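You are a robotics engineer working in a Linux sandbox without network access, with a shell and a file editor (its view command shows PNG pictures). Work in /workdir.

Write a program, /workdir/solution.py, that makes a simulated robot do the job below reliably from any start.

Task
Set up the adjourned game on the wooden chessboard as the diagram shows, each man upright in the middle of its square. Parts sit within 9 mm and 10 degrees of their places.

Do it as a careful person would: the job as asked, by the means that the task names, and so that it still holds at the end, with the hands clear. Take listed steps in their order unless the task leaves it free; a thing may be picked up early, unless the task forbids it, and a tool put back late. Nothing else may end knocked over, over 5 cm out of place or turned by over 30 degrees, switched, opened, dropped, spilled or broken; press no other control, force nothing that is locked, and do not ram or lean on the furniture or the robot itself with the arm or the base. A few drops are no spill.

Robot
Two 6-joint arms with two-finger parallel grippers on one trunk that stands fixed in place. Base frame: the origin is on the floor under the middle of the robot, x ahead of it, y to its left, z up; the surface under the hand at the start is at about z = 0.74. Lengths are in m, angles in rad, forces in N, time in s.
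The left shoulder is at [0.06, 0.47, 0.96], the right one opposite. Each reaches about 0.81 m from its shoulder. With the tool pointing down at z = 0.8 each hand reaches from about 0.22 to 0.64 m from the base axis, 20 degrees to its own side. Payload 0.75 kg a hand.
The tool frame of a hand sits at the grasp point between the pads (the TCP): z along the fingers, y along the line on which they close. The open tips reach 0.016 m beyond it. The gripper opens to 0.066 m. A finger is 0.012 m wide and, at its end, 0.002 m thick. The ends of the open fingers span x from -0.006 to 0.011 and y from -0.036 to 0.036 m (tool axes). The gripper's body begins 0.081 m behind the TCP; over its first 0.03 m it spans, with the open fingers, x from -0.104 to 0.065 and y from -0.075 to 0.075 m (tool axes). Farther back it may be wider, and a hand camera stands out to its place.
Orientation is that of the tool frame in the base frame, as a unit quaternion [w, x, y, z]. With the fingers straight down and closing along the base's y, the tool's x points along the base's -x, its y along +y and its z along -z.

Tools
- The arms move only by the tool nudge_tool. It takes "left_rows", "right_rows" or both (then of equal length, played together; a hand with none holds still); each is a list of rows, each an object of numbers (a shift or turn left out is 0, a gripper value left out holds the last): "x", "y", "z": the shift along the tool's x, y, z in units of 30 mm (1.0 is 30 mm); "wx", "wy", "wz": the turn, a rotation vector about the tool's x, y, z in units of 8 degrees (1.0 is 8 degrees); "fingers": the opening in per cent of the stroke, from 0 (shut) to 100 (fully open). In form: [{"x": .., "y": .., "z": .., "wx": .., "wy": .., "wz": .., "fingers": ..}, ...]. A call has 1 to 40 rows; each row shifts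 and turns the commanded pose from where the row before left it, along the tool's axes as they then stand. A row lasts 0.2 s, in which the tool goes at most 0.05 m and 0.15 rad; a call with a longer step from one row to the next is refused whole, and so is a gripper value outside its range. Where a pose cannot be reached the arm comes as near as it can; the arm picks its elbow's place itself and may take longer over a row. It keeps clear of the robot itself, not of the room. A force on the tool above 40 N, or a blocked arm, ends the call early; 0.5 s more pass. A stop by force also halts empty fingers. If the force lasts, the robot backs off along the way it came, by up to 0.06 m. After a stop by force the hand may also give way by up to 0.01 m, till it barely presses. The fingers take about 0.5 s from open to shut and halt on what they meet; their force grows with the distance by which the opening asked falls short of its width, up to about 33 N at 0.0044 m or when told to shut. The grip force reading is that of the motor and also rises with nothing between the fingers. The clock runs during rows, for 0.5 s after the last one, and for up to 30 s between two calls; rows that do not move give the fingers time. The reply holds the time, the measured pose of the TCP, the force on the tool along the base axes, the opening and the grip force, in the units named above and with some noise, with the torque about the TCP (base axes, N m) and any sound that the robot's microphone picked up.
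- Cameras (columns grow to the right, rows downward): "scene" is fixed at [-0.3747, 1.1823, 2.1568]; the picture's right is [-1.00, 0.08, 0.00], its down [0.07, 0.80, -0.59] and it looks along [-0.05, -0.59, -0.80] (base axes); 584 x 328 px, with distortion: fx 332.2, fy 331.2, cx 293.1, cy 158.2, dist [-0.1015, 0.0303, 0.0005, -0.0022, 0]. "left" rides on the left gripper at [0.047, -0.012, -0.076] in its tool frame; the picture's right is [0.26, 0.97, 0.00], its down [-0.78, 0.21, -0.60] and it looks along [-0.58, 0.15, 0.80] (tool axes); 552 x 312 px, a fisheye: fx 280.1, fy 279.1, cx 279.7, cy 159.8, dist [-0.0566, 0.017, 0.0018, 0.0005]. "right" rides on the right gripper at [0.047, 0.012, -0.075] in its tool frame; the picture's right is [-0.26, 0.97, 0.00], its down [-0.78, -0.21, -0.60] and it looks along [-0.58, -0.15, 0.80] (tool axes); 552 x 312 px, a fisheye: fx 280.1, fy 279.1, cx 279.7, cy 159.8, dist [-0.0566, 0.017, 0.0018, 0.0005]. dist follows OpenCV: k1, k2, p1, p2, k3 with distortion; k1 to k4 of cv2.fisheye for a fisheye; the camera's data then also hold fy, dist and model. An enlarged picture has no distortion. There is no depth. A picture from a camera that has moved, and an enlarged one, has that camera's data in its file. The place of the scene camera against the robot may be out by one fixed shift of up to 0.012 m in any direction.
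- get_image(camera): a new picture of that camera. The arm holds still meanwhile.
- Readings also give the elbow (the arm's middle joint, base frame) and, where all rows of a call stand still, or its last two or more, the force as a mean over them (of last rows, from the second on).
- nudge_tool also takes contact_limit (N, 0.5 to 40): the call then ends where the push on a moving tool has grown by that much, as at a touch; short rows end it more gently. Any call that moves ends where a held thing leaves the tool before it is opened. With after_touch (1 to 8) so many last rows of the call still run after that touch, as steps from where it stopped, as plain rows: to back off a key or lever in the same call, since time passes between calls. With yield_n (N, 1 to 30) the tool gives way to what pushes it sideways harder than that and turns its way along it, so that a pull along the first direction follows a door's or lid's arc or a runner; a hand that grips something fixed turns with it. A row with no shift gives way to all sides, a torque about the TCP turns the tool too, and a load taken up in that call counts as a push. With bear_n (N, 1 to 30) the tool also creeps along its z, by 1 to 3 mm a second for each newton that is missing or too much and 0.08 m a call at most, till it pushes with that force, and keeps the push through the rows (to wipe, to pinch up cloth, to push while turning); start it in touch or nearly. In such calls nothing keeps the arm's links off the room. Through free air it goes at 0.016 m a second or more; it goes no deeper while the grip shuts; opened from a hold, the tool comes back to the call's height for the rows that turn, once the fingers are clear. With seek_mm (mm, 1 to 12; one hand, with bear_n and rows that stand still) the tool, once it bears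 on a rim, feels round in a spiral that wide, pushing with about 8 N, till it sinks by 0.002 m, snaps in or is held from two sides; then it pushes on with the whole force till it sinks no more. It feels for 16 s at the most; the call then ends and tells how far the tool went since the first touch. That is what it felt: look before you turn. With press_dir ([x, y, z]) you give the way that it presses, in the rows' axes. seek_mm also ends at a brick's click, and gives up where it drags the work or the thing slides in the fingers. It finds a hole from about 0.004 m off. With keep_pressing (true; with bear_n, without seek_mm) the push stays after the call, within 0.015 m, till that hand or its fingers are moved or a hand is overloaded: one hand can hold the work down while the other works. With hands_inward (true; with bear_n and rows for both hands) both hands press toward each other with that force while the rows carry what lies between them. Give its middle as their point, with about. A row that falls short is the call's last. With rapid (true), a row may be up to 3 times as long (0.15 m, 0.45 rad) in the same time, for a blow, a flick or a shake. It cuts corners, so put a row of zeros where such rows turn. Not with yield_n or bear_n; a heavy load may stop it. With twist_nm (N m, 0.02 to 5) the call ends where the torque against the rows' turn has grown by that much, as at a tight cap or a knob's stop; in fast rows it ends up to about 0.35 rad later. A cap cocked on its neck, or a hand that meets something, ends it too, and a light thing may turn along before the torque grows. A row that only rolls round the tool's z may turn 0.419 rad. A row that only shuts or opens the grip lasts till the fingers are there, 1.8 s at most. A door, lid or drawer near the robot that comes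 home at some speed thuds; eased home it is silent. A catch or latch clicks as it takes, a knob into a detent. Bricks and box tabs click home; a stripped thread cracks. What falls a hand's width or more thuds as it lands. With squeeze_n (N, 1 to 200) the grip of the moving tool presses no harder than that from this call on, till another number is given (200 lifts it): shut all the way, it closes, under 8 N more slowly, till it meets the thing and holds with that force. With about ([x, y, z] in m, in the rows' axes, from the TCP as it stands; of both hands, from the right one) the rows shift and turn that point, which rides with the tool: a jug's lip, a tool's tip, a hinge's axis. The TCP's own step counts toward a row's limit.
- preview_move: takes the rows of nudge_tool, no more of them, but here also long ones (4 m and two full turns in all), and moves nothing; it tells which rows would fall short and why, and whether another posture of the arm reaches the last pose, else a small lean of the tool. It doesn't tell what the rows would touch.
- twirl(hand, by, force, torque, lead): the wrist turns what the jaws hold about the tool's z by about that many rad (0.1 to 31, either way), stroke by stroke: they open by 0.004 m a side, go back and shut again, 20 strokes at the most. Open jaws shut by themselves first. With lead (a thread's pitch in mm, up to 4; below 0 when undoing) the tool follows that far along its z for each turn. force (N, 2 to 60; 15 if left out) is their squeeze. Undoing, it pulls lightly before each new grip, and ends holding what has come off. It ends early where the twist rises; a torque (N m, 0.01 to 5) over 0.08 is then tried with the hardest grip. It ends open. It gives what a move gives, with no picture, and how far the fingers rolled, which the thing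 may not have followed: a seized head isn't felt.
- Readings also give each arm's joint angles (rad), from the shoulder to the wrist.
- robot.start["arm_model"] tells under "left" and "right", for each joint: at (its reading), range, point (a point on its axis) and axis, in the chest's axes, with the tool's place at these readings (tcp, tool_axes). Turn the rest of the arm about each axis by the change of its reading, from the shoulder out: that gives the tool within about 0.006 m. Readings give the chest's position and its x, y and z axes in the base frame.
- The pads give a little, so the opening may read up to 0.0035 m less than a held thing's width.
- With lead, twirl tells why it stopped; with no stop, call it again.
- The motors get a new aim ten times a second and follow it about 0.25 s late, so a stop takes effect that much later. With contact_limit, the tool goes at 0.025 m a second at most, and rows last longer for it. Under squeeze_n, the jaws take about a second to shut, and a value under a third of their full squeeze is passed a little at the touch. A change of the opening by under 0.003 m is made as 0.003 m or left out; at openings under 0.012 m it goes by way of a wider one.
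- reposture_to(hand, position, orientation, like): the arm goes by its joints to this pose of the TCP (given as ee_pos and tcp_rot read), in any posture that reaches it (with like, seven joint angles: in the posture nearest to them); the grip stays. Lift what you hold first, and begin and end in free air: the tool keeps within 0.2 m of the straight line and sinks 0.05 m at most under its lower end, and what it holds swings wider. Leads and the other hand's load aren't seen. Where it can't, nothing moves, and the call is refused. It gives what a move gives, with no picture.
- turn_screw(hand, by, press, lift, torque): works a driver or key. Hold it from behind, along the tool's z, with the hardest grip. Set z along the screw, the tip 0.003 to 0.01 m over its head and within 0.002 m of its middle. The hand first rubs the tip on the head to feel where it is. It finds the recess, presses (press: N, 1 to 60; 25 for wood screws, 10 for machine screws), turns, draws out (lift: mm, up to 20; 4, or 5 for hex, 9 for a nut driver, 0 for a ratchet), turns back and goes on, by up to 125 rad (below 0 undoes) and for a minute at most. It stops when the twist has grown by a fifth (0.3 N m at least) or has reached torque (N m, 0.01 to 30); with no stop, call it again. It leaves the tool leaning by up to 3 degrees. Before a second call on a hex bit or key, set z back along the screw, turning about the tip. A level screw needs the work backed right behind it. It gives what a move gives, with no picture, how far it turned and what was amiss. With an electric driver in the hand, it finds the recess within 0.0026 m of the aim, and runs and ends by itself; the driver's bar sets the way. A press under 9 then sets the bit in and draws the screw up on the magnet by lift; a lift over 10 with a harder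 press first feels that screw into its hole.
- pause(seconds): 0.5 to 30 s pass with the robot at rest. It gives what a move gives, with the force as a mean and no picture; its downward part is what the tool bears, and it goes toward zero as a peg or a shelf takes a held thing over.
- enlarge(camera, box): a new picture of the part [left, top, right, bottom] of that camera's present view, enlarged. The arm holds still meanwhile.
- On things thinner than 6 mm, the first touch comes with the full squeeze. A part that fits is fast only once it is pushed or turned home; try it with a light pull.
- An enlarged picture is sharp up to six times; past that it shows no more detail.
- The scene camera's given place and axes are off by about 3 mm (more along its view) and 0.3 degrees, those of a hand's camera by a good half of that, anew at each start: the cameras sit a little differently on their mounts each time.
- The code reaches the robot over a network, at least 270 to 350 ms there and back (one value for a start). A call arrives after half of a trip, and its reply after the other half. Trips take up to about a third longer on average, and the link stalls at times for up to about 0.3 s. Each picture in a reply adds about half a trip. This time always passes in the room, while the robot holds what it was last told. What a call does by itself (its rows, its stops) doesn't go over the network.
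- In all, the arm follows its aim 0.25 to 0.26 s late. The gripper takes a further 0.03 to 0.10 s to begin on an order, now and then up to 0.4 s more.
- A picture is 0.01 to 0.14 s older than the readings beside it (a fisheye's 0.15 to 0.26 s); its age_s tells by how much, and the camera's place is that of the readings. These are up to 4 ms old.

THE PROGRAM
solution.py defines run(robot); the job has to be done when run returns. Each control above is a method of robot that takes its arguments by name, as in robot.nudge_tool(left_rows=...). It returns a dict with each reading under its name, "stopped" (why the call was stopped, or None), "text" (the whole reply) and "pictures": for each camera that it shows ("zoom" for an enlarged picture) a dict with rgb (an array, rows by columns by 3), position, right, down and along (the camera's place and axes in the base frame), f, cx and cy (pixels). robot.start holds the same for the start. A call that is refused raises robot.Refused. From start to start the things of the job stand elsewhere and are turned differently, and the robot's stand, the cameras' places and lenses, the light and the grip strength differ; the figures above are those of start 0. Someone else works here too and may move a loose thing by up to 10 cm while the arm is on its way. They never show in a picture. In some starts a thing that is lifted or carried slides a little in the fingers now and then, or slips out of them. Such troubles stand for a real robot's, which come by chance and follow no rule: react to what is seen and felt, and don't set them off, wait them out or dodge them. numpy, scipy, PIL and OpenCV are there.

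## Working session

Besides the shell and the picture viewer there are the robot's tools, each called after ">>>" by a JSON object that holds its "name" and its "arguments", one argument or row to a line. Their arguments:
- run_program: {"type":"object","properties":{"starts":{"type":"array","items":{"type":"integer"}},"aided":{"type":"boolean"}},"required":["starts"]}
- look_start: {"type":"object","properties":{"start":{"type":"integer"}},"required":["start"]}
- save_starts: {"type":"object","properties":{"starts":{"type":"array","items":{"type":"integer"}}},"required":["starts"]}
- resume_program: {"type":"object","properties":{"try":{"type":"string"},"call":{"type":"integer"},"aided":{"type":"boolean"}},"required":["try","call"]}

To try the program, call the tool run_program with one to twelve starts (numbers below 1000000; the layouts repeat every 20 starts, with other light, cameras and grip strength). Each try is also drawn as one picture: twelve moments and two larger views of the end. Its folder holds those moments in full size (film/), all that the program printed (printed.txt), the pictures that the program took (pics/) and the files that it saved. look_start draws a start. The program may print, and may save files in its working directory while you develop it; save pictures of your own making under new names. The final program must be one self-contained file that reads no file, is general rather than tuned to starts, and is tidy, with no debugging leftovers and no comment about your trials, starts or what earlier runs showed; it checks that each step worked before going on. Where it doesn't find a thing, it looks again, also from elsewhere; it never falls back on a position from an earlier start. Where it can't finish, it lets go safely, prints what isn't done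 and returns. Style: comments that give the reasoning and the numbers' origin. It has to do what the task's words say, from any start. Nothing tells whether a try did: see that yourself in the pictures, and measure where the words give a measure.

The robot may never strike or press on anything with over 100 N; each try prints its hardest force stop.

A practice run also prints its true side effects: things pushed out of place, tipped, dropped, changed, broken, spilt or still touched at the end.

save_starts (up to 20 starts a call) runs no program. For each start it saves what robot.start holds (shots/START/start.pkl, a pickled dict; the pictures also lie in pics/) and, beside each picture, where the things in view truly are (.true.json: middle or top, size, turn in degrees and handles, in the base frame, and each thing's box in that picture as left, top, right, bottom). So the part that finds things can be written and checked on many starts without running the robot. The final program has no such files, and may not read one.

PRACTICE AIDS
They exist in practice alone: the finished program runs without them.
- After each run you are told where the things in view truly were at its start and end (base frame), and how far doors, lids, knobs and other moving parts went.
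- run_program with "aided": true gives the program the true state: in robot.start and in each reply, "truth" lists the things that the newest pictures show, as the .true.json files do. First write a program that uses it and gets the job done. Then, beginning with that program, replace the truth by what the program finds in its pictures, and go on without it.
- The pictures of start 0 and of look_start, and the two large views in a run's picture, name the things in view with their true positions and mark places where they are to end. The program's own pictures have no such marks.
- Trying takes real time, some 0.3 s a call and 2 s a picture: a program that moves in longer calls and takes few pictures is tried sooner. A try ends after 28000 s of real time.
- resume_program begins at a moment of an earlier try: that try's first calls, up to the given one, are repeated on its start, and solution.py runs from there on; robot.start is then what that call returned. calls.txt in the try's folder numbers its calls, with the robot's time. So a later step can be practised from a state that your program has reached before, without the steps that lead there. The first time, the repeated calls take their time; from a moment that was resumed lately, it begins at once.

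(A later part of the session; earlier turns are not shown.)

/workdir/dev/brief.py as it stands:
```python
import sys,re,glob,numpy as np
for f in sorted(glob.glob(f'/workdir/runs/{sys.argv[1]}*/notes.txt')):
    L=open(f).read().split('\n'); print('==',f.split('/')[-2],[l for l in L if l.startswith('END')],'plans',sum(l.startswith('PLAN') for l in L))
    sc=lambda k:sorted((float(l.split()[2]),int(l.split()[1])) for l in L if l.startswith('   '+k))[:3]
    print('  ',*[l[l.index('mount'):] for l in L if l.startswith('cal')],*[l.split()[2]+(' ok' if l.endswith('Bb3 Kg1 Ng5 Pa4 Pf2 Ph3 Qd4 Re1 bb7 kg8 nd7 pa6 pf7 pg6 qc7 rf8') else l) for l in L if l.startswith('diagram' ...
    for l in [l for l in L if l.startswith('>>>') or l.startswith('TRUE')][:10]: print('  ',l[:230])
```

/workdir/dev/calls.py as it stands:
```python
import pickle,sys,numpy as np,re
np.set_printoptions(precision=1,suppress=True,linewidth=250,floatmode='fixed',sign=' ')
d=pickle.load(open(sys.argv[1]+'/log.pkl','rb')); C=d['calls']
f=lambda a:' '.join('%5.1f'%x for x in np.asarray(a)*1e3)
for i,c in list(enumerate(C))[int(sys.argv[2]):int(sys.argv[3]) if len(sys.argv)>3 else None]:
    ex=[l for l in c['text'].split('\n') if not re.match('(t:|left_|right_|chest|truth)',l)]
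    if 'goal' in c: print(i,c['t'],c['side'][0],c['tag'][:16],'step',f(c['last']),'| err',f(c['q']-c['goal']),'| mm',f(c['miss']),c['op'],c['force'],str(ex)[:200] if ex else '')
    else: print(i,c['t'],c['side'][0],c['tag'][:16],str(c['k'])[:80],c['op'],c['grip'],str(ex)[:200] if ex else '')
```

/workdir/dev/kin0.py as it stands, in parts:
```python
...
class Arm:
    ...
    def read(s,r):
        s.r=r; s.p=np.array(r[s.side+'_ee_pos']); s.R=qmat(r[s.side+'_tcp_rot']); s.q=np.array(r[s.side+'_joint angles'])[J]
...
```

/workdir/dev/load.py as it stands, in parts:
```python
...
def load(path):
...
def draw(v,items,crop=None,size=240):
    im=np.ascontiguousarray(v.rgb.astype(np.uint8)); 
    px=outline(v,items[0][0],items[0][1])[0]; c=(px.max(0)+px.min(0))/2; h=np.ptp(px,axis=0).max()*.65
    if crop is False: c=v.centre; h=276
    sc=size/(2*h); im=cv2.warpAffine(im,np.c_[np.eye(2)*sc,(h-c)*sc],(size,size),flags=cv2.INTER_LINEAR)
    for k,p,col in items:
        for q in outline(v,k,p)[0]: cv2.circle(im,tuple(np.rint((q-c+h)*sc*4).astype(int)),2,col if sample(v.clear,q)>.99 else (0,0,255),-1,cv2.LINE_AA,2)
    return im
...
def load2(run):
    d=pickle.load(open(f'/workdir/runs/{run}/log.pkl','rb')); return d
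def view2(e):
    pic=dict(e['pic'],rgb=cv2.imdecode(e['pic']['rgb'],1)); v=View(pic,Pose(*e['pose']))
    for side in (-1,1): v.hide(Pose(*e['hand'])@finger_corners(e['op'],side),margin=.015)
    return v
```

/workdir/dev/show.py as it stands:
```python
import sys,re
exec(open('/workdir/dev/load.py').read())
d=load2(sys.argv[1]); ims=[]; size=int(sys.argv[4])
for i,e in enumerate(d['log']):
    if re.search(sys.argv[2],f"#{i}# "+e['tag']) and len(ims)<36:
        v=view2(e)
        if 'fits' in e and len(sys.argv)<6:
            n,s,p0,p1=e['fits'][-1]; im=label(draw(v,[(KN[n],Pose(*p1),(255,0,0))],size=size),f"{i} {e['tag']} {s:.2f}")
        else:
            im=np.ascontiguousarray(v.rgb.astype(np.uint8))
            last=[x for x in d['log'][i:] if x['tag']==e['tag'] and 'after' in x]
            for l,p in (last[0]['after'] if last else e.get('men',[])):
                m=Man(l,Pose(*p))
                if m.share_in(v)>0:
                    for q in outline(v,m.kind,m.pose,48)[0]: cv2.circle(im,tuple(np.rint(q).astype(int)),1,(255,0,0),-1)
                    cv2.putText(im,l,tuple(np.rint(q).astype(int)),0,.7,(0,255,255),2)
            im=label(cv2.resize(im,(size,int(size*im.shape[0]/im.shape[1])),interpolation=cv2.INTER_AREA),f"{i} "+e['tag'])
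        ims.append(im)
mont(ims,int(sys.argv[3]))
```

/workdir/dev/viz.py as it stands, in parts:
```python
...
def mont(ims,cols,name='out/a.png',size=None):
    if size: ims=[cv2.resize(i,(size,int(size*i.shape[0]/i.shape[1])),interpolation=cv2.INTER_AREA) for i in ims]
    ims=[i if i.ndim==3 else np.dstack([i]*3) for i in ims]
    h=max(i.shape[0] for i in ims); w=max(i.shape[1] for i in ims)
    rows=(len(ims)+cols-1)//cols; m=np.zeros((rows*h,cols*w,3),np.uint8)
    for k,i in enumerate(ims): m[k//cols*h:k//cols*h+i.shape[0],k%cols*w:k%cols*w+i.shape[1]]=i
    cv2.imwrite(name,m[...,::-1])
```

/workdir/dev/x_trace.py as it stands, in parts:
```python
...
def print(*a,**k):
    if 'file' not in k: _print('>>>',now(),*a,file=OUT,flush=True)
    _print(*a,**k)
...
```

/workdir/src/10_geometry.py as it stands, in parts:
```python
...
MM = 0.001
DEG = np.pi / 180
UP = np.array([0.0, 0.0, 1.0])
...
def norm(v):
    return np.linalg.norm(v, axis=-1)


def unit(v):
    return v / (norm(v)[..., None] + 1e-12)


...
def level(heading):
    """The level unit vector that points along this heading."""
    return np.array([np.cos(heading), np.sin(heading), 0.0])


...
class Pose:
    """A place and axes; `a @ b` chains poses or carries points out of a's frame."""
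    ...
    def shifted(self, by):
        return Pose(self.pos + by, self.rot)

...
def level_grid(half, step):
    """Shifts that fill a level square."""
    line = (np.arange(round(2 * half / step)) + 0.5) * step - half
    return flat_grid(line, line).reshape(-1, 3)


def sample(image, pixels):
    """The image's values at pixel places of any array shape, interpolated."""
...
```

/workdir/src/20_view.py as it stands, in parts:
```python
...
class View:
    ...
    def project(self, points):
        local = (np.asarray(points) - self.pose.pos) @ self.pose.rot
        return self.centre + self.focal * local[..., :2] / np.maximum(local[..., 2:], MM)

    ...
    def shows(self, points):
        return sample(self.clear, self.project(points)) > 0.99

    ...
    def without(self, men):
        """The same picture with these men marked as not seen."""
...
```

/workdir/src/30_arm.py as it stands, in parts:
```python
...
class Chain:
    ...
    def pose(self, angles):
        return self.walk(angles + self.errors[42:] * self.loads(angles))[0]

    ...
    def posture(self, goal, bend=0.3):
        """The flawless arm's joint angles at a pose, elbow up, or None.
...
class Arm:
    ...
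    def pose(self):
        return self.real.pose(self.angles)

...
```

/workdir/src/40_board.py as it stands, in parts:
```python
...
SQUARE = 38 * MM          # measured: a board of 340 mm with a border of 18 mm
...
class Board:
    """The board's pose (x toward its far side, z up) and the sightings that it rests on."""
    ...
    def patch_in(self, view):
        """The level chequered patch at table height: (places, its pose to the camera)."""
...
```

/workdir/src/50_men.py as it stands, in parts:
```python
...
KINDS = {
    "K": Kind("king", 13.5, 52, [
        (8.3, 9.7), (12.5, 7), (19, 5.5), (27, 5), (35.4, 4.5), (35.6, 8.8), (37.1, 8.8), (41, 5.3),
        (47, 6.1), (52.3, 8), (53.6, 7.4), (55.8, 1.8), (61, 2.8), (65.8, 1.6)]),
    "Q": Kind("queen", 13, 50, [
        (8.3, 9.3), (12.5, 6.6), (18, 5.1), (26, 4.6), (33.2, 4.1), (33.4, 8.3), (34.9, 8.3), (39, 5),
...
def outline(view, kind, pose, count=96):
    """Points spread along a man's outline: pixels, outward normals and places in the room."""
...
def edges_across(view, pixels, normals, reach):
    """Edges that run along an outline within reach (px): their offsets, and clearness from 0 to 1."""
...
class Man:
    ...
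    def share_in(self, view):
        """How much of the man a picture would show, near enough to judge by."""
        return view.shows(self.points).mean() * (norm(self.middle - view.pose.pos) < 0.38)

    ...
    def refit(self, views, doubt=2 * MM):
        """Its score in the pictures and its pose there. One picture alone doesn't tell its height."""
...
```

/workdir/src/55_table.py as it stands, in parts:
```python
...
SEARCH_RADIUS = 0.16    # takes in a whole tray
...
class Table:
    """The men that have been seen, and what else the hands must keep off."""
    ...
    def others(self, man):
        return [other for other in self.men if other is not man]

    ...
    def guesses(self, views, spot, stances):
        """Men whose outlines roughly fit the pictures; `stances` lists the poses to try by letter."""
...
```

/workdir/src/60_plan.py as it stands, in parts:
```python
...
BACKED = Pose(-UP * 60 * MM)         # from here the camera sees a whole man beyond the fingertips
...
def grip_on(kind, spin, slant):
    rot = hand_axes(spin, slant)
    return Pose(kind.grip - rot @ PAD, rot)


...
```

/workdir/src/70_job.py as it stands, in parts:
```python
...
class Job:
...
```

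```bash
cd /workdir; python3 dev/brief.py 012; grep -B3 -A6 '>>>' runs/012_start2/notes.txt | cut -c1-200; grep -E 'PLAN|>>>|survey' runs/012_start10/notes.txt | cut -c1-200; grep -B6 -A2 '>>>' runs/012_start10/notes.txt | cut -c1-200; grep -E 'PLAN' runs/012_start14/notes.txt | cut -c1-200
```

```text
== 012_start0 ['END 980.9 real 1254 cpu 126 140 pics 323 calls'] plans 19
   mount [-2.1  1.4  1.5] mount [-2.3 -1.0  1.2] 4 ok locate [(0.49, 45), (0.49, 60), (0.5, 105)] inhand [(0.48, 116), (0.54, 76), (0.56, 61)] survey ['0.54', '0.69', '0.47', '0.49', '0.40', '0.41']
== 012_start10 ['END 1051.0 real 1386 cpu 148 149 pics 347 calls'] plans 20
   mount [ 1.9  0.0 -2.6] mount [ 0.2  0.6 -1.1] 5 ok locate [(0.44, 61), (0.46, 108), (0.49, 129)] inhand [(0.48, 43), (0.51, 37), (0.52, 91)] survey ['0.59', '0.65', '0.43', '0.47', '0.47', '0.40', '0.49']
   >>> 513.1 the left hand stays short of [ 0.5  0.0  0.8]; looking again
== 012_start14 ['END 1085.4 real 1386 cpu 129 150 pics 375 calls'] plans 21
   mount [ 0.7  0.6 -1.7] mount [ 3.2  0.4  0.7] 4 ok locate [(0.4, 45), (0.52, 78), (0.53, 115)] inhand [(0.47, 76), (0.51, 46), (0.53, 52)] survey ['0.53', '0.65', '0.54', '0.47', '0.53', '0.55']
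== 012_start2 ['END 938.2 real 1255 cpu 148 139 pics 304 calls'] plans 19
   mount [-0.6  2.5  0.3] mount [-0.4  0.9 -1.2] 4 ok locate [(0.1, 88), (0.43, 28), (0.47, 107)] inhand [(0.52, 115), (0.53, 35), (0.53, 39)] survey ['0.56', '0.65', '0.65', '0.48', '0.49', '0.44', '0.52']
   >>> 560.7 the white pawn is not seen at [ 0.4  0.3  0.7]; looking again
== 012_start3 ['END 835.7 real 1076 cpu 104 135 pics 272 calls'] plans 18
   mount [-1.0  0.2  1.5] mount [-1.9  0.6 -0.3] 4 ok locate [(0.46, 105), (0.49, 118), (0.5, 60)] inhand [(0.46, 82), (0.48, 81), (0.53, 76)] survey ['0.60', '0.62', '0.51', '0.53', '0.47', '0.46']
== 012_start4 ['END 857.3 real 1111 cpu 108 134 pics 285 calls'] plans 18
   mount [-2.3  0.6  0.4] mount [-0.9 -1.4  1.0] 4 ok locate [(0.44, 109), (0.46, 34), (0.48, 29)] inhand [(0.51, 36), (0.53, 96), (0.53, 101)] survey ['0.57', '0.68', '0.42', '0.53', '0.37', '0.43']
== 012_start5 ['END 926.2 real 1270 cpu 132 145 pics 303 calls'] plans 20
   mount [ 0.6 -1.9 -1.3] mount [-1.2  1.7  2.5] 4 ok locate [(0.47, 60), (0.51, 30), (0.51, 110)] inhand [(0.46, 82), (0.52, 127), (0.53, 66)] survey ['0.56', '0.67', '0.46', '0.50', '0.45', '0.49']
== 012_start7 ['END 935.6 real 1256 cpu 123 143 pics 314 calls'] plans 20
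   mount [-2.5  0.1  0.0] mount [-0.5  0.5 -2.0] 4 ok locate [(0.43, 38), (0.44, 31), (0.46, 33)] inhand [(0.45, 119), (0.48, 120), (0.53, 30)] survey ['0.55', '0.69', '0.51', '0.45', '0.36', '0.46']
PLAN 547.8 white pawn  left effort 0.1 [ 389.7  252.8  747.6] to [-0.5  3.5] lean 0 0 twist 3 4 cpu 2
   locate 87 0.86 [-0.0 -0.2] | true-est [-1.1 -0.2 -2.3] tilt 0 z 0.745
   locate 88 0.10 [-1.3 -0.0] | true-est [-26.7  60.5  -2.3] tilt 0 z 0.745
>>> 560.7 the white pawn is not seen at [ 0.4  0.3  0.7]; looking again
survey 582.9 pic 92 [ 389.6  252.6  753.5] cpu 17 P:0.80 B:0.72 K:0.73 p:0.71 P:0.71 N:0.68 P:0.65 missing  n 16
PLAN 582.9 white pawn  left effort 0.1 [ 507.1  272.2  747.4] to [-0.5  3.5] lean 0 0 twist 9 4 cpu 2
   locate 93 0.85 [-0.2  0.3] | true-est [-1.6 -0.1 -2.1] tilt 0 z 0.745
   locate 94 0.82 [-0.0 -0.1] | true-est [-1.6 -0.0 -2.1] tilt 0 z 0.745
   shut 11.0 of 12.2 head at [ 2.7 -0.4 11.2]
   inhand 95 0.60 op 11.0 head [  3.3   0.1  10.7] turn [ 0.1 -1.0  0.0] tilt 1 | true-est [-1.0 -0.3 -2.1] tilt 0 z 0.829
survey 99.4 pic 25 [ 552.6 -350.3  752.6] cpu 12 p:0.76 p:0.74 k:0.72 q:0.69 b:0.65 p:0.67 n:0.61 r:0.59 missing PPPBQRKN n 8
survey 131.2 pic 29 [ 552.6  229.7  752.6] cpu 13 P:0.75 K:0.72 P:0.72 B:0.73 P:0.72 Q:0.68 N:0.65 R:0.65 missing  n 16
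PLAN 131.2 black bishop  right effort 8.9 [ 508.9 -343.4  745.6] to [-3.0  1.0] lean 10 10 twist -1 -6 cpu 3
PLAN 178.3 black bishop  left effort 5.6 [419.2 -25.8 752.6] to [ 2.5  2.5] lean 45 45 twist -36 -19 cpu 1
PLAN 216.2 black rook  right effort 5.1 [ 618.6 -331.9  744.4] to [ 3.5 -1.5] lean 40 40 twist 46 -6 cpu 1
PLAN 258.4 black king  right effort 3.5 [ 457.7 -401.3  745.4] to [ 3.5 -2.5] lean 30 30 twist 50 1 cpu 1
PLAN 293.2 black pawn  right effort 3.3 [ 448.4 -352.9  746.0] to [ 2.5 -1.5] lean 30 30 twist -47 -14 cpu 1
PLAN 327.5 black pawn  right effort 5.4 [ 509.6 -400.5  745.6] to [-3.0  1.0] lean 10 10 twist 6 -6 cpu 7
PLAN 368.1 black pawn  left effort 2.1 [418.0 -26.0 752.6] to [ 1.5  3.5] lean 30 30 twist 9 8 cpu 4
PLAN 410.7 white queen  left effort 3.2 [ 498.1  242.1  746.5] to [-0.5  0.5] lean 30 30 twist 43 2 cpu 1
PLAN 443.7 black pawn  right effort 1.1 [ 619.3 -385.8  745.2] to [ 1.5 -2.5] lean 20 20 twist -9 -1 cpu 1
PLAN 478.8 white bishop  left effort 0.3 [ 560.2  243.4  746.5] to [-1.5  2.5] lean 10 10 twist -6 1 cpu 1
>>> 513.1 the left hand stays short of [ 0.5  0.0  0.8]; looking again
survey 531.8 pic 82 [ 476.2   29.7  752.6] cpu 14 P:0.61 b:0.58 p:0.56 Q:0.46 B:0.43 missing  n 16
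PLAN 531.8 white pawn  left effort 1.1 [ 610.2  247.7  746.3] to [-0.5  3.5] lean 20 20 twist -8 -3 cpu 2
PLAN 577.7 white knight  left effort 5.5 [ 562.7  192.5  746.6] to [-3.0  1.0] lean 20 20 twist 70 24 cpu 2
PLAN 612.0 white knight  right effort 1.3 [419.8 -26.3 752.6] to [ 0.5 -2.5] lean 10 10 twist -67 -17 cpu 1
PLAN 656.4 white rook  left effort 2.1 [ 442.5  230.7  746.0] to [-3.5 -0.5] lean 20 20 twist -43 -2 cpu 1
PLAN 690.5 white pawn  left effort 4.2 [ 509.6  185.2  746.6] to [-3.0  3.0] lean 0 0 twist 17 5 cpu 4
PLAN 724.7 white pawn  right effort 1.1 [ 417.0   49.7  752.6] to [-2.5 -1.5] lean 20 20 twist 4 4 cpu 2
PLAN 763.9 white pawn  left effort 4.2 [ 618.7  197.2  746.6] to [-3.0  1.0] lean 20 20 twist 11 -5 cpu 1
PLAN 801.9 white pawn  right effort 0.3 [417.8 -24.3 752.6] to [-1.5 -3.5] lean 10 10 twist 9 -2 cpu 1
PLAN 841.3 white king  left effort 4.0 [ 454.5  180.6  746.6] to [-3.0  3.0] lean 0 0 twist 6 4 cpu 2
PLAN 878.6 white king  right effort 1.0 [ 417.0   50.6  752.6] to [-3.5 -2.5] lean 20 20 twist 4 19 cpu 1
survey 938.1 pic 136 [ 458.7 -138.3  752.6] cpu 15 p:0.66 R:0.63 P:0.62 K:0.61 N:0.58 Q:0.50 P:0.47 missing  n 16
survey 968.0 pic 140 [ 610.7 -134.1  752.6] cpu 13 p:0.75 p:0.72 k:0.65 N:0.59 r:0.53 P:0.47 missing  n 16
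survey 1006.0 pic 144 [ 454.5   13.6  752.6] cpu 12 p:0.65 R:0.52 Q:0.47 P:0.44 B:0.40 missing  n 16
survey 1034.8 pic 148 [ 606.5   17.8  752.6] cpu 12 p:0.67 b:0.62 B:0.52 P:0.49 missing  n 16
PLAN 478.8 white bishop  left effort 0.3 [ 560.2  243.4  746.5] to [-1.5  2.5] lean 10 10 twist -6 1 cpu 1
   locate 75 0.78 [-0.3  0.0] | true-est [-0.1 -0.9 -1.7] tilt 0 z 0.745
   locate 76 0.66 [-0.0  0.0] | true-est [-0.1 -0.9 -1.7] tilt 0 z 0.745
   shut 12.1 of 12.4 head at [  2.9   0.0  11.5]
   inhand 77 0.63 op 12.0 head [  4.9   0.2  10.8] turn [ 0.1 -1.2 -0.0] tilt 1 | true-est [ 0.3 -1.3 -2.2] tilt 0 z 0.83
   inhand 78 0.57 op 12.0 head [  4.1   0.4  11.8] turn [-0.1 -0.1  0.0] tilt 0 | true-est [-0.3 -0.1 -0.6] tilt 2 z 0.763
>>> 513.1 the left hand stays short of [ 0.5  0.0  0.8]; looking again
survey 531.8 pic 82 [ 476.2   29.7  752.6] cpu 14 P:0.61 b:0.58 p:0.56 Q:0.46 B:0.43 missing  n 16
PLAN 531.8 white pawn  left effort 1.1 [ 610.2  247.7  746.3] to [-0.5  3.5] lean 20 20 twist -8 -3 cpu 2
PLAN 131.9 black bishop  right effort 1.1 [ 422.8 -377.3  745.6] to [ 2.5  2.5] lean 20 20 twist 46 1 cpu 0
PLAN 187.5 black pawn  right effort 2.3 [ 361.9 -382.2  746.2] to [ 1.5  3.5] lean 20 20 twist -61 -3 cpu 1
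PLAN 226.5 black queen  right effort 1.2 [ 476.4 -428.6  745.4] to [ 2.5  1.5] lean 20 20 twist -36 19 cpu 0
PLAN 262.0 black knight  right effort 1.2 [ 472.8 -379.5  745.0] to [ 2.5  0.5] lean 10 10 twist 74 36 cpu 0
PLAN 298.1 white pawn  left effort 0.3 [ 523.2  185.2  746.5] to [-0.5  3.5] lean 10 10 twist 2 -6 cpu 1
PLAN 337.4 black rook  right effort 0.3 [ 533.4 -374.0  744.6] to [ 3.5 -1.5] lean 10 10 twist -11 -0 cpu 1
PLAN 376.0 black pawn  right effort 0.2 [ 530.2 -427.9  745.2] to [ 2.5 -1.5] lean 0 0 twist -5 -32 cpu 1
PLAN 410.4 black pawn  right effort 0.1 [ 419.3 -434.5  745.7] to [ 1.5 -2.5] lean 0 0 twist -6 -1 cpu 1
PLAN 446.0 black king  right effort 0.2 [ 367.4 -431.3  745.7] to [ 3.5 -2.5] lean 0 0 twist -7 33 cpu 1
PLAN 478.4 white rook  left effort 2.3 [ 355.0  195.3  746.3] to [-3.5 -0.5] lean 30 30 twist -47 -22 cpu 1
PLAN 517.2 white queen  left effort 3.1 [ 411.6  197.6  746.8] to [-3.0  3.0] lean 0 0 twist -7 3 cpu 2
PLAN 546.9 white queen  right effort 0.0 [307.5 -11.2 753.0] to [-0.5  0.5] lean 0 0 twist -2 -1 cpu 1
PLAN 588.3 white pawn  left effort 3.2 [ 413.6  139.4  746.9] to [-3.0  3.0] lean 0 0 twist 13 3 cpu 6
PLAN 632.6 white pawn  right effort 0.1 [307.4 -11.7 753.0] to [-2.5 -1.5] lean 0 0 twist -2 -2 cpu 2
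PLAN 676.5 white pawn  left effort 3.4 [ 523.5  134.0  746.7] to [-3.0  3.0] lean 10 10 twist 6 3 cpu 2
PLAN 711.2 white pawn  right effort 0.0 [306.0 -11.6 753.0] to [-1.5 -3.5] lean 0 0 twist -2 -4 cpu 1
PLAN 750.3 white knight  left effort 4.7 [ 467.4  138.5  747.0] to [-3.0  3.0] lean 0 0 twist 76 33 cpu 1
PLAN 790.3 white knight  right effort 0.8 [307.7 -12.3 753.0] to [ 0.5 -2.5] lean 0 0 twist -97 -33 cpu 0
PLAN 830.4 white king  left effort 3.1 [ 358.8  143.8  746.6] to [-3.0  3.0] lean 0 0 twist 2 3 cpu 4
PLAN 871.6 white king  right effort 0.0 [307.2 -11.6 753.0] to [-3.5 -2.5] lean 0 0 twist -2 -2 cpu 1
PLAN 910.4 white bishop  left effort 0.3 [ 473.2  188.9  746.7] to [-1.5  2.5] lean 10 10 twist 4 -1 cpu 1
```

```bash
cd /workdir && python3 - <<'E'
exec(open('dev/load.py').read())
d=load2('012_start10')
class R: start=d['start']
J=Job(R); J.board.pose=Pose(*d['board']); L=J.arms[0]
print(L.shoulder*1e3, L.as_read.points*1e3)
for r in (.68,.70,.72,.735,.75,.77):
  for lean in (40,45,50,55,60,65,70):
    h=grip_on(KINDS['Q'],-.6,lean*DEG).shifted(np.r_[(L.shoulder+r*level(-.6))[:2],.753])
    q=[L.as_read.posture(p,bend=.02) for p in (h,h@BACKED,h.shifted(UP*.091))]
    if q[0] is not None: print(r,lean,*[None if x is None else x[[2,3,4]]*100 for x in q])
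print([i for i,c in enumerate(d['calls']) if c['t']==513.1])
E
python3 dev/calls.py runs/012_start10 0 | awk '$2>498 && $2<518' | cut -c1-190; grep -h inhand runs/012*/notes.txt | tr -d '[]' | awk '{if ($9>14||$9<8.5||$7>6.5||$7<0.5||$12>4||$12<-4) print}' | cut -c1-160
```

```text
[  59.9  469.8  960.0] [[   59.9   469.8   912.0]
 [   59.9   469.8   960.0]
 [  145.3   312.4  1208.0]
 [  238.5   140.4  1249.7]
 [  285.1    54.5  1270.5]
 [  283.9    56.6  1165.8]]
0.68 40 [ 108.6    0.0   43.7] [ 133.0    0.0   40.4] [ 101.6    0.0   63.6]
0.68 45 [ 118.6    0.0   27.6] [ 144.2    0.0   23.2] [ 113.8    0.0   47.0]
0.68 50 [ 126.9    0.0   12.1] [ 153.6    0.1    6.3] [ 123.8    0.0   31.0]
0.7 40 [ 91.7   0.0  52.2] [ 120.1    0.0   46.6] [ 83.4   0.0  72.2]
0.7 45 [ 103.7    0.0   35.2] [ 132.4    0.0   28.9] [ 98.2   0.0  54.3]
0.7 50 [ 113.2    0.0   19.2] [ 142.6    0.0   11.7] [ 109.8    0.0   37.6]
0.7 55 [ 120.8    0.1    3.8] None [ 119.3    0.0   21.7]
0.72 40 [ 69.7   0.0  63.2] [ 105.5    0.0   53.6] [ 57.5   0.0  84.7]
0.72 45 [ 85.7   0.0  44.3] [ 119.4    0.0   35.2] [ 78.8   0.0  63.6]
0.72 50 [ 97.3   0.0  27.3] [ 130.7    0.0   17.6] [ 93.4   0.0  45.5]
0.72 55 [ 106.2    0.0   11.4] None [ 104.6    0.0   28.8]
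0.735 45 [ 68.1   0.0  53.2] [ 108.5    0.0   40.5] [ 58.7   0.0  73.4]
0.735 50 [ 83.0   0.0  34.7] [ 120.9    0.0   22.5] [ 78.3   0.0  52.8]
0.735 55 [ 93.5   0.0  18.0] [ 130.7    0.1    5.3] [ 91.7   0.0  35.0]
0.735 60 [ 101.4    0.2    2.4] None [ 101.8    0.0   18.6]
0.75 50 [ 64.4   0.0  44.1] [ 110.1    0.0   27.8] [ 57.8   0.0  62.8]
0.75 55 [ 78.4   0.0  25.8] [ 120.9    0.0   10.2] [ 76.1   0.0  42.6]
0.75 60 [ 87.9   0.0   9.4] None [ 88.4   0.0  25.2]
[171]
165 499.1 l pick white bisho {'left_rows': [{'fingers': 0.0}], 'squeeze_n': 15} 0.0121 11.5 ["left joints allow a turn about the tool's z of: [2.967, -2.967]"]
166 503.1 l set white bishop step  51.6  51.1 -94.9  -3.5  27.8  20.4 | err   5.4  -1.0  -1.7  -5.0  -1.1   3.1 | mm  -1.1  -2.1   1.2 0.012 [2.3, -3.9, -0.3] ["left joints allow a turn abou
167 506.3 l set white bishop step  -0.8  21.2   4.3   0.6 -22.2  -0.3 | err  -1.1 -11.3  18.7   0.0  -2.3  -3.0 | mm  -1.5   2.6   0.9 0.012 [-3.1, 4.2, 0.4] ["left joints allow a turn about
168 508.4 l set white bishop step   1.7  14.7  -8.7   0.4  -8.4   3.2 | err  -1.2  -7.0   4.7  -1.6   3.7   4.1 | mm   0.1   1.4   2.6 0.012 [-6.2, 6.1, 0.1] ["left joints allow a turn about
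169 510.0 l set white bishop step   1.2   7.0  -4.7   1.6  -3.7  -4.1 | err  -1.0   0.3   4.6  -1.6  -3.5   1.0 | mm   0.3   1.1  -1.6 0.012 [-2.7, 3.2, -0.7] ["left joints allow a turn abou
170 511.6 l set white bishop step   1.0  -0.3  -4.6   1.6   3.5  -1.0 | err  -1.1   0.8   1.7  -1.6  -6.5  -3.1 | mm   1.3   0.2  -0.8 0.012 [-0.9, 0.1, -0.8] ["left joints allow a turn abou
171 513.1 l set white bishop step   1.1  -0.8  -1.7   1.6   6.5   3.1 | err  -1.3   0.6 -15.9   2.7   8.8  -3.0 | mm   1.9  -1.6   4.5 0.012 [-2.7, 1.0, 0.1] ["left joints allow a turn about
172 514.3 l set white bishop {'left_rows': [{'fingers': 43.939393939393945}]} 0.029 0.0 ["left joints allow a turn about the tool's z of: [3.142, -2.967]"]
173 516.4 l set white bishop step  -0.0 -26.0  -0.0  -0.0  24.6  -0.0 | err  -0.0  13.5 -13.2  -1.6   5.5   0.3 | mm   0.8  -0.3  -3.9 0.029 [1.1, -1.1, -0.8] ["left joints allow a turn abou
   inhand 116 0.54 op 11.3 head   4.9   0.6  14.5 turn  0.1 -0.9 -0.0 tilt 1 | true-est -1.0  0.9 -0.5 tilt 1 z 0.763
   inhand 71 0.64 op 14.2 head   4.9   0.4  15.2 turn  0.3 -1.1  0.0 tilt 1 | true-est  1.4  1.5 -1.1 tilt 0 z 0.826
   inhand 72 0.64 op 14.2 head   4.4   0.2  16.1 turn  0.0  0.2  0.0 tilt 0 | true-est  0.8  0.8  0.5 tilt 1 z 0.766
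   inhand 111 0.62 op 8.9 head   5.9   0.4  15.0 turn  0.6 -2.2 -1.8 tilt 2 | true-est -0.1 -0.9 -3.1 tilt 1 z 0.825
   inhand 112 0.57 op 8.9 head   5.8   0.3  15.4 turn -0.5 -0.5  0.7 tilt 1 | true-est  0.2 -0.6 -2.5 tilt 1 z 0.764
```

```bash
cd /workdir && cat > dev/an25.py <<'E'
exec(open('dev/load.py').read())
def surveys(d):
    for i,e in enumerate(d['log']):
        if 'after' in e: yield i,e,[view2(x) for x in d['log'][:i+1] if x['tag']==e['tag']]
def table(d,men):
    B=Board([]); B.pose=Pose(*d['board']); T=Table(B); T.men=[Man(l,Pose(*p)) for l,p in men]; return T
if __name__=='__main__' and sys.argv[0].endswith('an25.py'):
 for run in sys.argv[1:]:
  d=load2(run)
  for i,e,V in surveys(d):
    T=table(d,e['after']); out=[]
    for m in T.men:
        if norm((m.middle-e['spot'])[:2])<SEARCH_RADIUS and sum(m.share_in(v) for v in V)>2:
            R=[v.without(T.others(m)) for v in V]; s,p=m.refit(R)
            out.append((s,m.letter+':%.2f'%s+'('+' '.join('%.0f'%(100*m.refit([v],MM)[0]) for v in R if m.share_in(v)>.5)+')d%.0f'%(norm((m.middle-e['spot'])[:2])*100)))
    R=[v.without(T.men) for v in V]; F=[]
    for st in ({l:k.standing for l,k in KINDS.items()},{'P':KINDS['P'].lying,'R':KINDS['R'].lying}):
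        G=T.guesses(V,e['spot'],st); F.append((len(G),*max([(round(float(m.refit(R)[0]),2),m.letter) for m in G[:25] if sum(m.share_in(v) for v in R)>1.2],default=(0,''))))
    print(run[4:],i,len(V),*[o[1] for o in sorted(out)[:3]],'false',F,flush=True)
E
python3 dev/an25.py 012_start7 012_start0 > out/1.txt & python3 dev/an25.py 012_start4 012_start10 > out/2.txt; wait; cat out/1.txt out/2.txt
```

```text
start7 22 4 n:0.54(56 54 55 45)d1 r:0.55(54 57 52 48)d6 b:0.58(62 65 52 50)d6 false [(11, 0, ''), (9, 0.28, 'R')]
start7 26 4 R:0.69(68 73 60)d12 N:0.69(66 61 67 75)d3 P:0.71(69 67 64 73)d6 false [(13, 0, ''), (5, 0.26, 'R')]
start7 130 4 P:0.50(42 54 55 44)d6 R:0.60(66 45 50)d8 K:0.60(58 60 63 51)d6 false [(11, 0, ''), (16, 0.33, 'R')]
start7 134 4 r:0.45(49 40 48)d6 P:0.53(30 65 60)d14 q:0.53(65 52)d13 false [(10, 0.22, 'R'), (25, 0.33, 'R')]
start7 138 4 P:0.36(21 23 59)d13 R:0.43(33 37 55)d11 B:0.44(36 41 51 43)d3 false [(9, 0, ''), (14, 0.31, 'R')]
start7 142 4 r:0.46(48 51 47)d14 q:0.51(49 50 57 57)d3 B:0.53(40 66 50)d13 false [(16, 0, ''), (22, 0.32, 'R')]
start0 24 4 n:0.54(58 52 54 47)d5 r:0.54(55 53 47)d9 p:0.60(56 56 57 59)d7 false [(8, 0, ''), (6, 0.26, 'R')]
start0 28 4 P:0.69(69 60 61)d10 N:0.69(67 64 66 67)d4 R:0.71(68 74 64)d8 false [(4, 0, ''), (6, 0.3, 'R')]
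start0 127 4 P:0.47(44 52 52 41)d6 Q:0.51(54 44 47)d11 R:0.55(60 44 46)d8 false [(24, 0, ''), (21, 0.34, 'P')]
start0 131 4 r:0.49(48 42 49 51)d6 P:0.49(58 44)d14 N:0.56(48 69 53 41)d6 false [(13, 0, ''), (25, 0.32, 'R')]
start0 135 4 P:0.40(46 39 35 35)d8 B:0.44(50 41 42 36)d3 Q:0.60(49 52 60 68)d8 false [(19, 0, ''), (15, 0.31, 'R')]
start0 139 4 B:0.42(48 48 32)d13 P:0.43(51 47 38)d11 Q:0.57(47 73 59)d11 false [(10, 0, ''), (13, 0.27, 'R')]
start4 23 4 n:0.57(62 56 49)d8 k:0.61(57 70 59 59)d4 p:0.64(59 48 67)d12 false [(7, 0, ''), (7, 0.28, 'R')]
start4 27 4 P:0.67(69 68 61 64)d9 N:0.68(65 62 68 73)d4 P:0.72(82 71 60 66)d8 false [(5, 0, ''), (2, 0.26, 'R')]
start4 121 4 P:0.42(40 41 46 44)d6 Q:0.48(45 45 48)d11 R:0.48(48 44 44)d8 false [(18, 0, ''), (19, 0.3, 'R')]
start4 125 4 P:0.52(57 46)d14 N:0.53(52 61 51 42)d6 r:0.56(55 51 56 52)d6 false [(11, 0, ''), (33, 0.31, 'R')]
start4 129 4 B:0.37(46 37 35 35)d3 P:0.41(50 40 35 36)d8 P:0.45(43 41 48)d13 false [(6, 0, ''), (15, 0.3, 'R')]
start4 133 4 P:0.43(42 50 32)d11 B:0.48(40 50 46)d13 r:0.55(59 46 53)d15 false [(11, 0, ''), (14, 0.32, 'P')]
start10 25 4 r:0.59(60 60 52)d7 n:0.59(65 58 57 48)d1 b:0.63(63 65 64 51)d4 false [(7, 0, ''), (5, 0.28, 'R')]
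start10 29 4 R:0.65(64 71 63)d11 N:0.66(59 60 67 76)d4 Q:0.68(68 72 73 59)d6 false [(5, 0, ''), (0, 0, '')]
start10 82 4 B:0.42(34 34 45 52)d0 Q:0.46(46 42 54 45)d8 p:0.55(66 68 66)d12 false [(14, 0.3, 'N'), (15, 0.39, 'R')]
start10 136 4 P:0.47(48 51 43 44)d6 Q:0.50(43 47 47)d11 N:0.60(53 62 56 54)d10 false [(21, 0, ''), (15, 0.36, 'R')]
start10 140 4 P:0.46(43 52 46 51)d15 r:0.53(46 47 48 53)d6 N:0.59(57 66 52 59)d6 false [(16, 0.24, 'R'), (45, 0.32, 'R')]
start10 144 4 B:0.40(20 36 46 43)d3 P:0.45(36 47 52 39)d8 Q:0.47(43 45 51 36)d8 false [(12, 0, ''), (1, 0.24, 'R')]
start10 148 4 P:0.49(30 47 59 55)d11 B:0.52(34 60 59)d13 b:0.61(56 60 58 60)d2 false [(16, 0, ''), (28, 0.3, 'R')]
```

```bash
cd /workdir && cat > dev/an26.py <<'E'
exec(open('dev/an25.py').read())
ims=[]
for run,idx in (('012_start4',129),('012_start10',144),('012_start7',138)):
  d=load2(run); e=d['log'][idx]; V=[view2(x) for x in d['log'] if x['tag']==e['tag']]; T=table(d,e['after'])
  m=[m for m in T.men if m.letter=='B'][0]
  for v in V:
    a=draw(v,[(m.kind,m.pose,(255,0,0))],size=200); 
    px,nm,_=outline(v,m.kind,m.pose); c=(px.max(0)+px.min(0))/2; h=np.ptp(px,axis=0).max()*.65; sc=200/(2*h)
    b=cv2.warpAffine(v.rgb.astype(np.uint8),np.c_[np.eye(2)*sc,(h-c)*sc],(200,200)); a=b.copy()
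    o,cl=edges_across(v,px,nm,3); g=(cl*np.exp(-(o/1.2)**2/2)).max(1)
    for q,x in zip(px,g): cv2.circle(a,tuple(np.rint((q-c+h)*sc).astype(int)),2,(int(255*(1-x)),0,int(255*x)),-1)
    ims+=[b,a]
mont(ims,8)
E
python3 dev/an26.py
```

```text
(no output)
```

View /workdir/out/a.png

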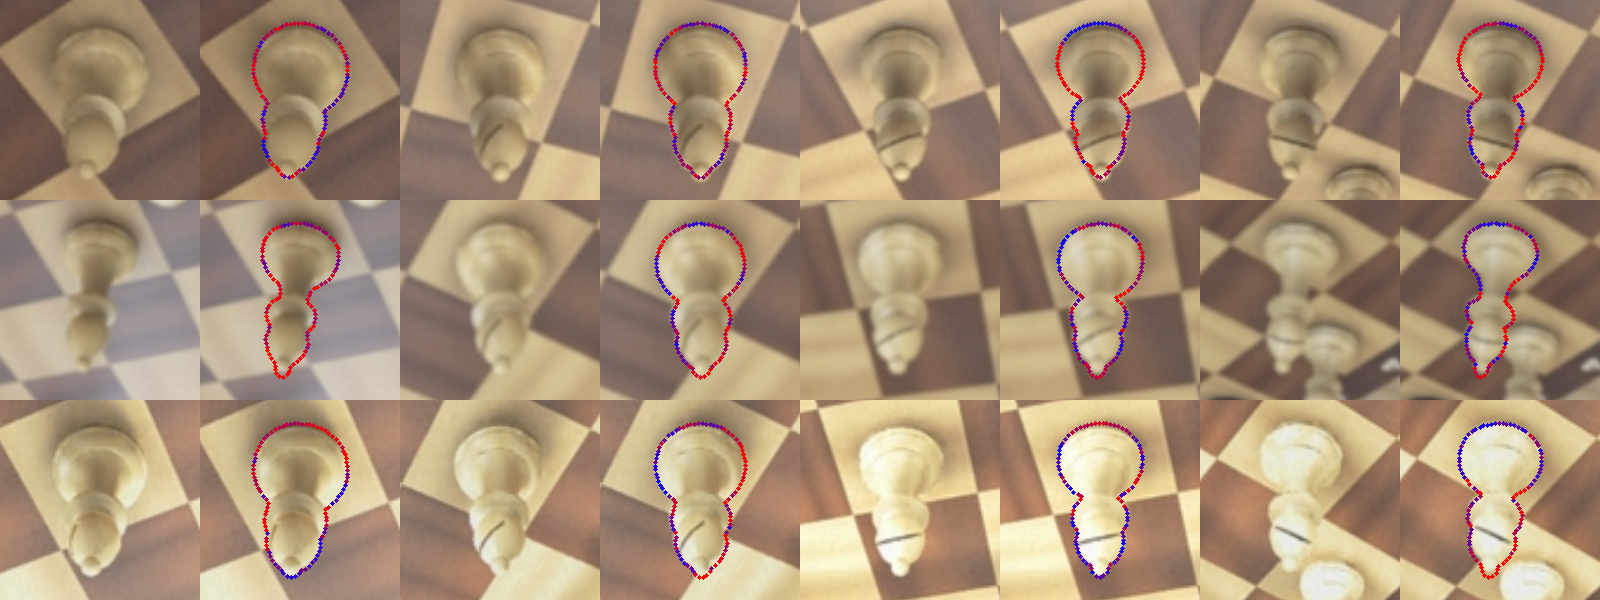

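```bash
cd /workdir && cat > dev/an27.py <<'E'
exec(open('dev/an25.py').read())
for run in sorted(glob.glob('runs/012*')):
  d=load2(run[5:]); bp=Pose(*d['board']); S=[e for e in d['log'] if 'after' in e]
  z=lambda e,w:np.percentile([(p[0][2]-bp.pos[2])*1e3 for l,p in e['after'] if l.isupper()==w],[10,50,90])
  ink={-1:[],1:[]}
  for e in d['log']:
    if e['tag']=='cal':
      v=view2(e); B=Board([]); pl,seen=B.patch_in(v)
      if pl is None: continue
      for x in ink:
        for y in (-1,1):
          pts=bp@(level_grid(.007,.0005)+[x*3.5*SQUARE,y*.161,0])
          if v.shows(pts).all() and e['side']=='right' and norm(pts[0]-v.pose.pos)<.4:
            g=sample(v.gray,v.project(pts)); lo,hi=np.percentile(g,[20,98])
            if hi>1.3*lo: ink[x].append((g>(lo+hi)/2).mean()*100)
  print(run[9:],'tray w',z(S[1],1),'b',z(S[1],0),'board w',z(S[-1],1),'b',z(S[-1],0),*[(len(i),np.percentile(i,[0,50,100]).round().tolist()) for i in ink.values() if i])
E
python3 dev/an27.py;  for r in runs/012*; do for s in left right; do awk -v s=$s '/^PLAN/{on=($5==s)} on&&/inhand/{gsub(/[][]/," "); if ($19<9&&$19>-9&&$20<9&&$20>-9){n++; z+=$21; h+=$9}} END{printf "%s head %.1f true-est %.1f; ", s,h/n,z/n}' $r/notes.txt; done; echo; done
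```

```text
start0 tray w [-6.6 -6.2 -5.9] b [-7.6 -7.2 -6.8] board w [ 1.8  2.1  2.7] b [ 0.8  1.4  1.7] (3, [12.0, 14.0, 15.0]) (5, [20.0, 24.0, 28.0])
start10 tray w [-6.4 -6.1 -6.0] b [-7.6 -7.2 -6.9] board w [ 1.5  2.1  2.6] b [-7.2  0.4  1.4] (6, [12.0, 15.0, 57.0]) (2, [20.0, 24.0, 28.0])
start14 tray w [-6.5 -6.2 -6.0] b [-8.1 -7.5 -7.1] board w [ 1.0  1.3  1.7] b [ 0.3  0.7  1.1] (5, [13.0, 14.0, 15.0]) (6, [20.0, 22.0, 27.0])
start2 tray w [-5.9 -5.8 -5.7] b [-8.2 -7.5 -7.1] board w [ 1.5  2.1  2.4] b [ 0.6  0.9  1.1] (5, [11.0, 15.0, 17.0]) (4, [21.0, 26.0, 31.0])
start3 tray w [-6.5 -6.3 -6.1] b [-8.1 -7.7 -7.2] board w [ 1.5  1.9  2.0] b [ 0.8  1.3  1.5] (4, [6.0, 12.0, 15.0]) (5, [20.0, 21.0, 22.0])
start4 tray w [-6.5 -6.3 -6.2] b [-7.7 -7.1 -6.8] board w [ 1.8  2.2  2.6] b [ 0.2  0.6  0.9] (3, [14.0, 14.0, 15.0]) (6, [20.0, 21.0, 27.0])
start5 tray w [-6.5 -6.3 -6.1] b [-7.8 -7.2 -6.9] board w [ 1.8  2.1  2.4] b [ 0.5  1.0  1.1] (4, [11.0, 14.0, 15.0]) (5, [19.0, 23.0, 25.0])
start7 tray w [-6.6 -6.3 -6.1] b [-7.6 -6.6 -6.3] board w [ 1.2  2.0  2.4] b [-0.9  0.2  1.0] (5, [12.0, 14.0, 33.0]) (3, [20.0, 23.0, 28.0])
left head 11.7 true-est 0.0; right head 11.8 true-est 0.0; 
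left head 11.7 true-est 0.0; right head 10.9 true-est 0.0; 
left head 12.0 true-est 0.0; right head 11.7 true-est 0.0; 
left head 11.8 true-est 0.0; right head 12.3 true-est 0.0; 
left head 11.8 true-est 0.0; right head 11.1 true-est 0.0; 
left head 11.9 true-est 0.0; right head 11.6 true-est 0.0; 
left head 11.3 true-est 0.0; right head 11.7 true-est 0.0; 
left head 11.2 true-est 0.0; right head 12.0 true-est 0.0; 
```

```bash
cd /workdir && cat > dev/an28.py <<'E'
exec(open('dev/an25.py').read())
# residual edge offsets (mm) by height and by side of the outline, with z fixed at the floor
import collections
Rz=collections.defaultdict(list)
for run in sorted(glob.glob('runs/012*')):
  d=load2(run[5:]); bp=Pose(*d['board'])
  for i,e,V in list(surveys(d))[:2]:
    T=table(d,e['after'])
    for m in T.men:
      if norm((m.middle-e['spot'])[:2])>.16 or m.letter in'Nn': continue
      m.pose.pos[2]=bp.pos[2]-.008
      for v in V:
        v=v.without(T.others(m)); px,nm,pts=outline(v,m.kind,m.pose); sc=norm(m.middle-v.pose.pos)/v.focal*1e3
        o,cl=edges_across(v,px,nm,2.2/sc); k=cl.argmax(1); a=np.arange(len(k)); ok=(cl[a,k]>.6)&(sample(v.clear,px)>.99)
        up=unit(v.project(m.middle+UP*.001)-v.project(m.middle)); side=np.rint(nm@up*1.1).astype(int)
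        for j in np.flatnonzero(ok):
          z=(pts[j,2]-m.pose.pos[2])*1e3; Rz[m.letter,'foot' if z<7 else 'stem' if z<m.kind.grip[2]*1e3-5 else 'top',side[j]].append(o[j,k[j]]*sc)
for l in 'KQRBPkqrbp': print(l,*[f"{p}{s:+d}: {np.median(Rz[l,p,s]):5.2f}" if len(Rz[l,p,s])>30 else f"{p}{s:+d}:   -  " for p in('foot','stem','top') for s in(-1,0,1)])
E
python3 dev/an28.py; python3 dev/show.py 012_start2 '#(7[2-9]|8[0-3])#' 6 270
```

```text
K foot-1: -0.52 foot+0:  0.20 foot+1:  0.67 stem-1: -0.43 stem+0:  0.19 stem+1:   -   top-1:   -   top+0:  0.25 top+1:  0.53
Q foot-1: -0.66 foot+0:  0.19 foot+1:  0.74 stem-1: -0.10 stem+0:  0.33 stem+1:   -   top-1:   -   top+0:  0.24 top+1:  0.70
R foot-1: -0.51 foot+0:  0.21 foot+1:  0.68 stem-1:   -   stem+0:   -   stem+1:   -   top-1:   -   top+0:  0.25 top+1:  0.37
B foot-1: -0.89 foot+0:  0.12 foot+1:  0.73 stem-1: -0.24 stem+0:  0.32 stem+1:  0.65 top-1:   -   top+0:  0.39 top+1:  0.60
P foot-1: -1.07 foot+0:  0.19 foot+1:  0.70 stem-1: -0.39 stem+0:  0.13 stem+1:   -   top-1:   -   top+0:  0.41 top+1:  0.77
k foot-1: -0.48 foot+0:  0.02 foot+1:  0.41 stem-1: -0.41 stem+0: -0.00 stem+1:   -   top-1:   -   top+0: -0.04 top+1:  0.12
q foot-1: -0.27 foot+0: -0.02 foot+1:  0.40 stem-1: -0.26 stem+0: -0.08 stem+1:  0.18 top-1: -0.17 top+0: -0.10 top+1:  0.11
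r foot-1:  0.01 foot+0:  0.02 foot+1:  0.35 stem-1:   -   stem+0: -0.38 stem+1:   -   top-1: -0.26 top+0: -0.48 top+1: -0.96
b foot-1: -0.37 foot+0:  0.01 foot+1:  0.35 stem-1: -0.40 stem+0:  0.05 stem+1:   -   top-1:   -   top+0: -0.10 top+1:  0.07
p foot-1: -0.37 foot+0: -0.02 foot+1:  0.24 stem-1: -0.52 stem+0: -0.13 stem+1:   -   top-1:   -   top+0:  0.05 top+1:  0.36
```

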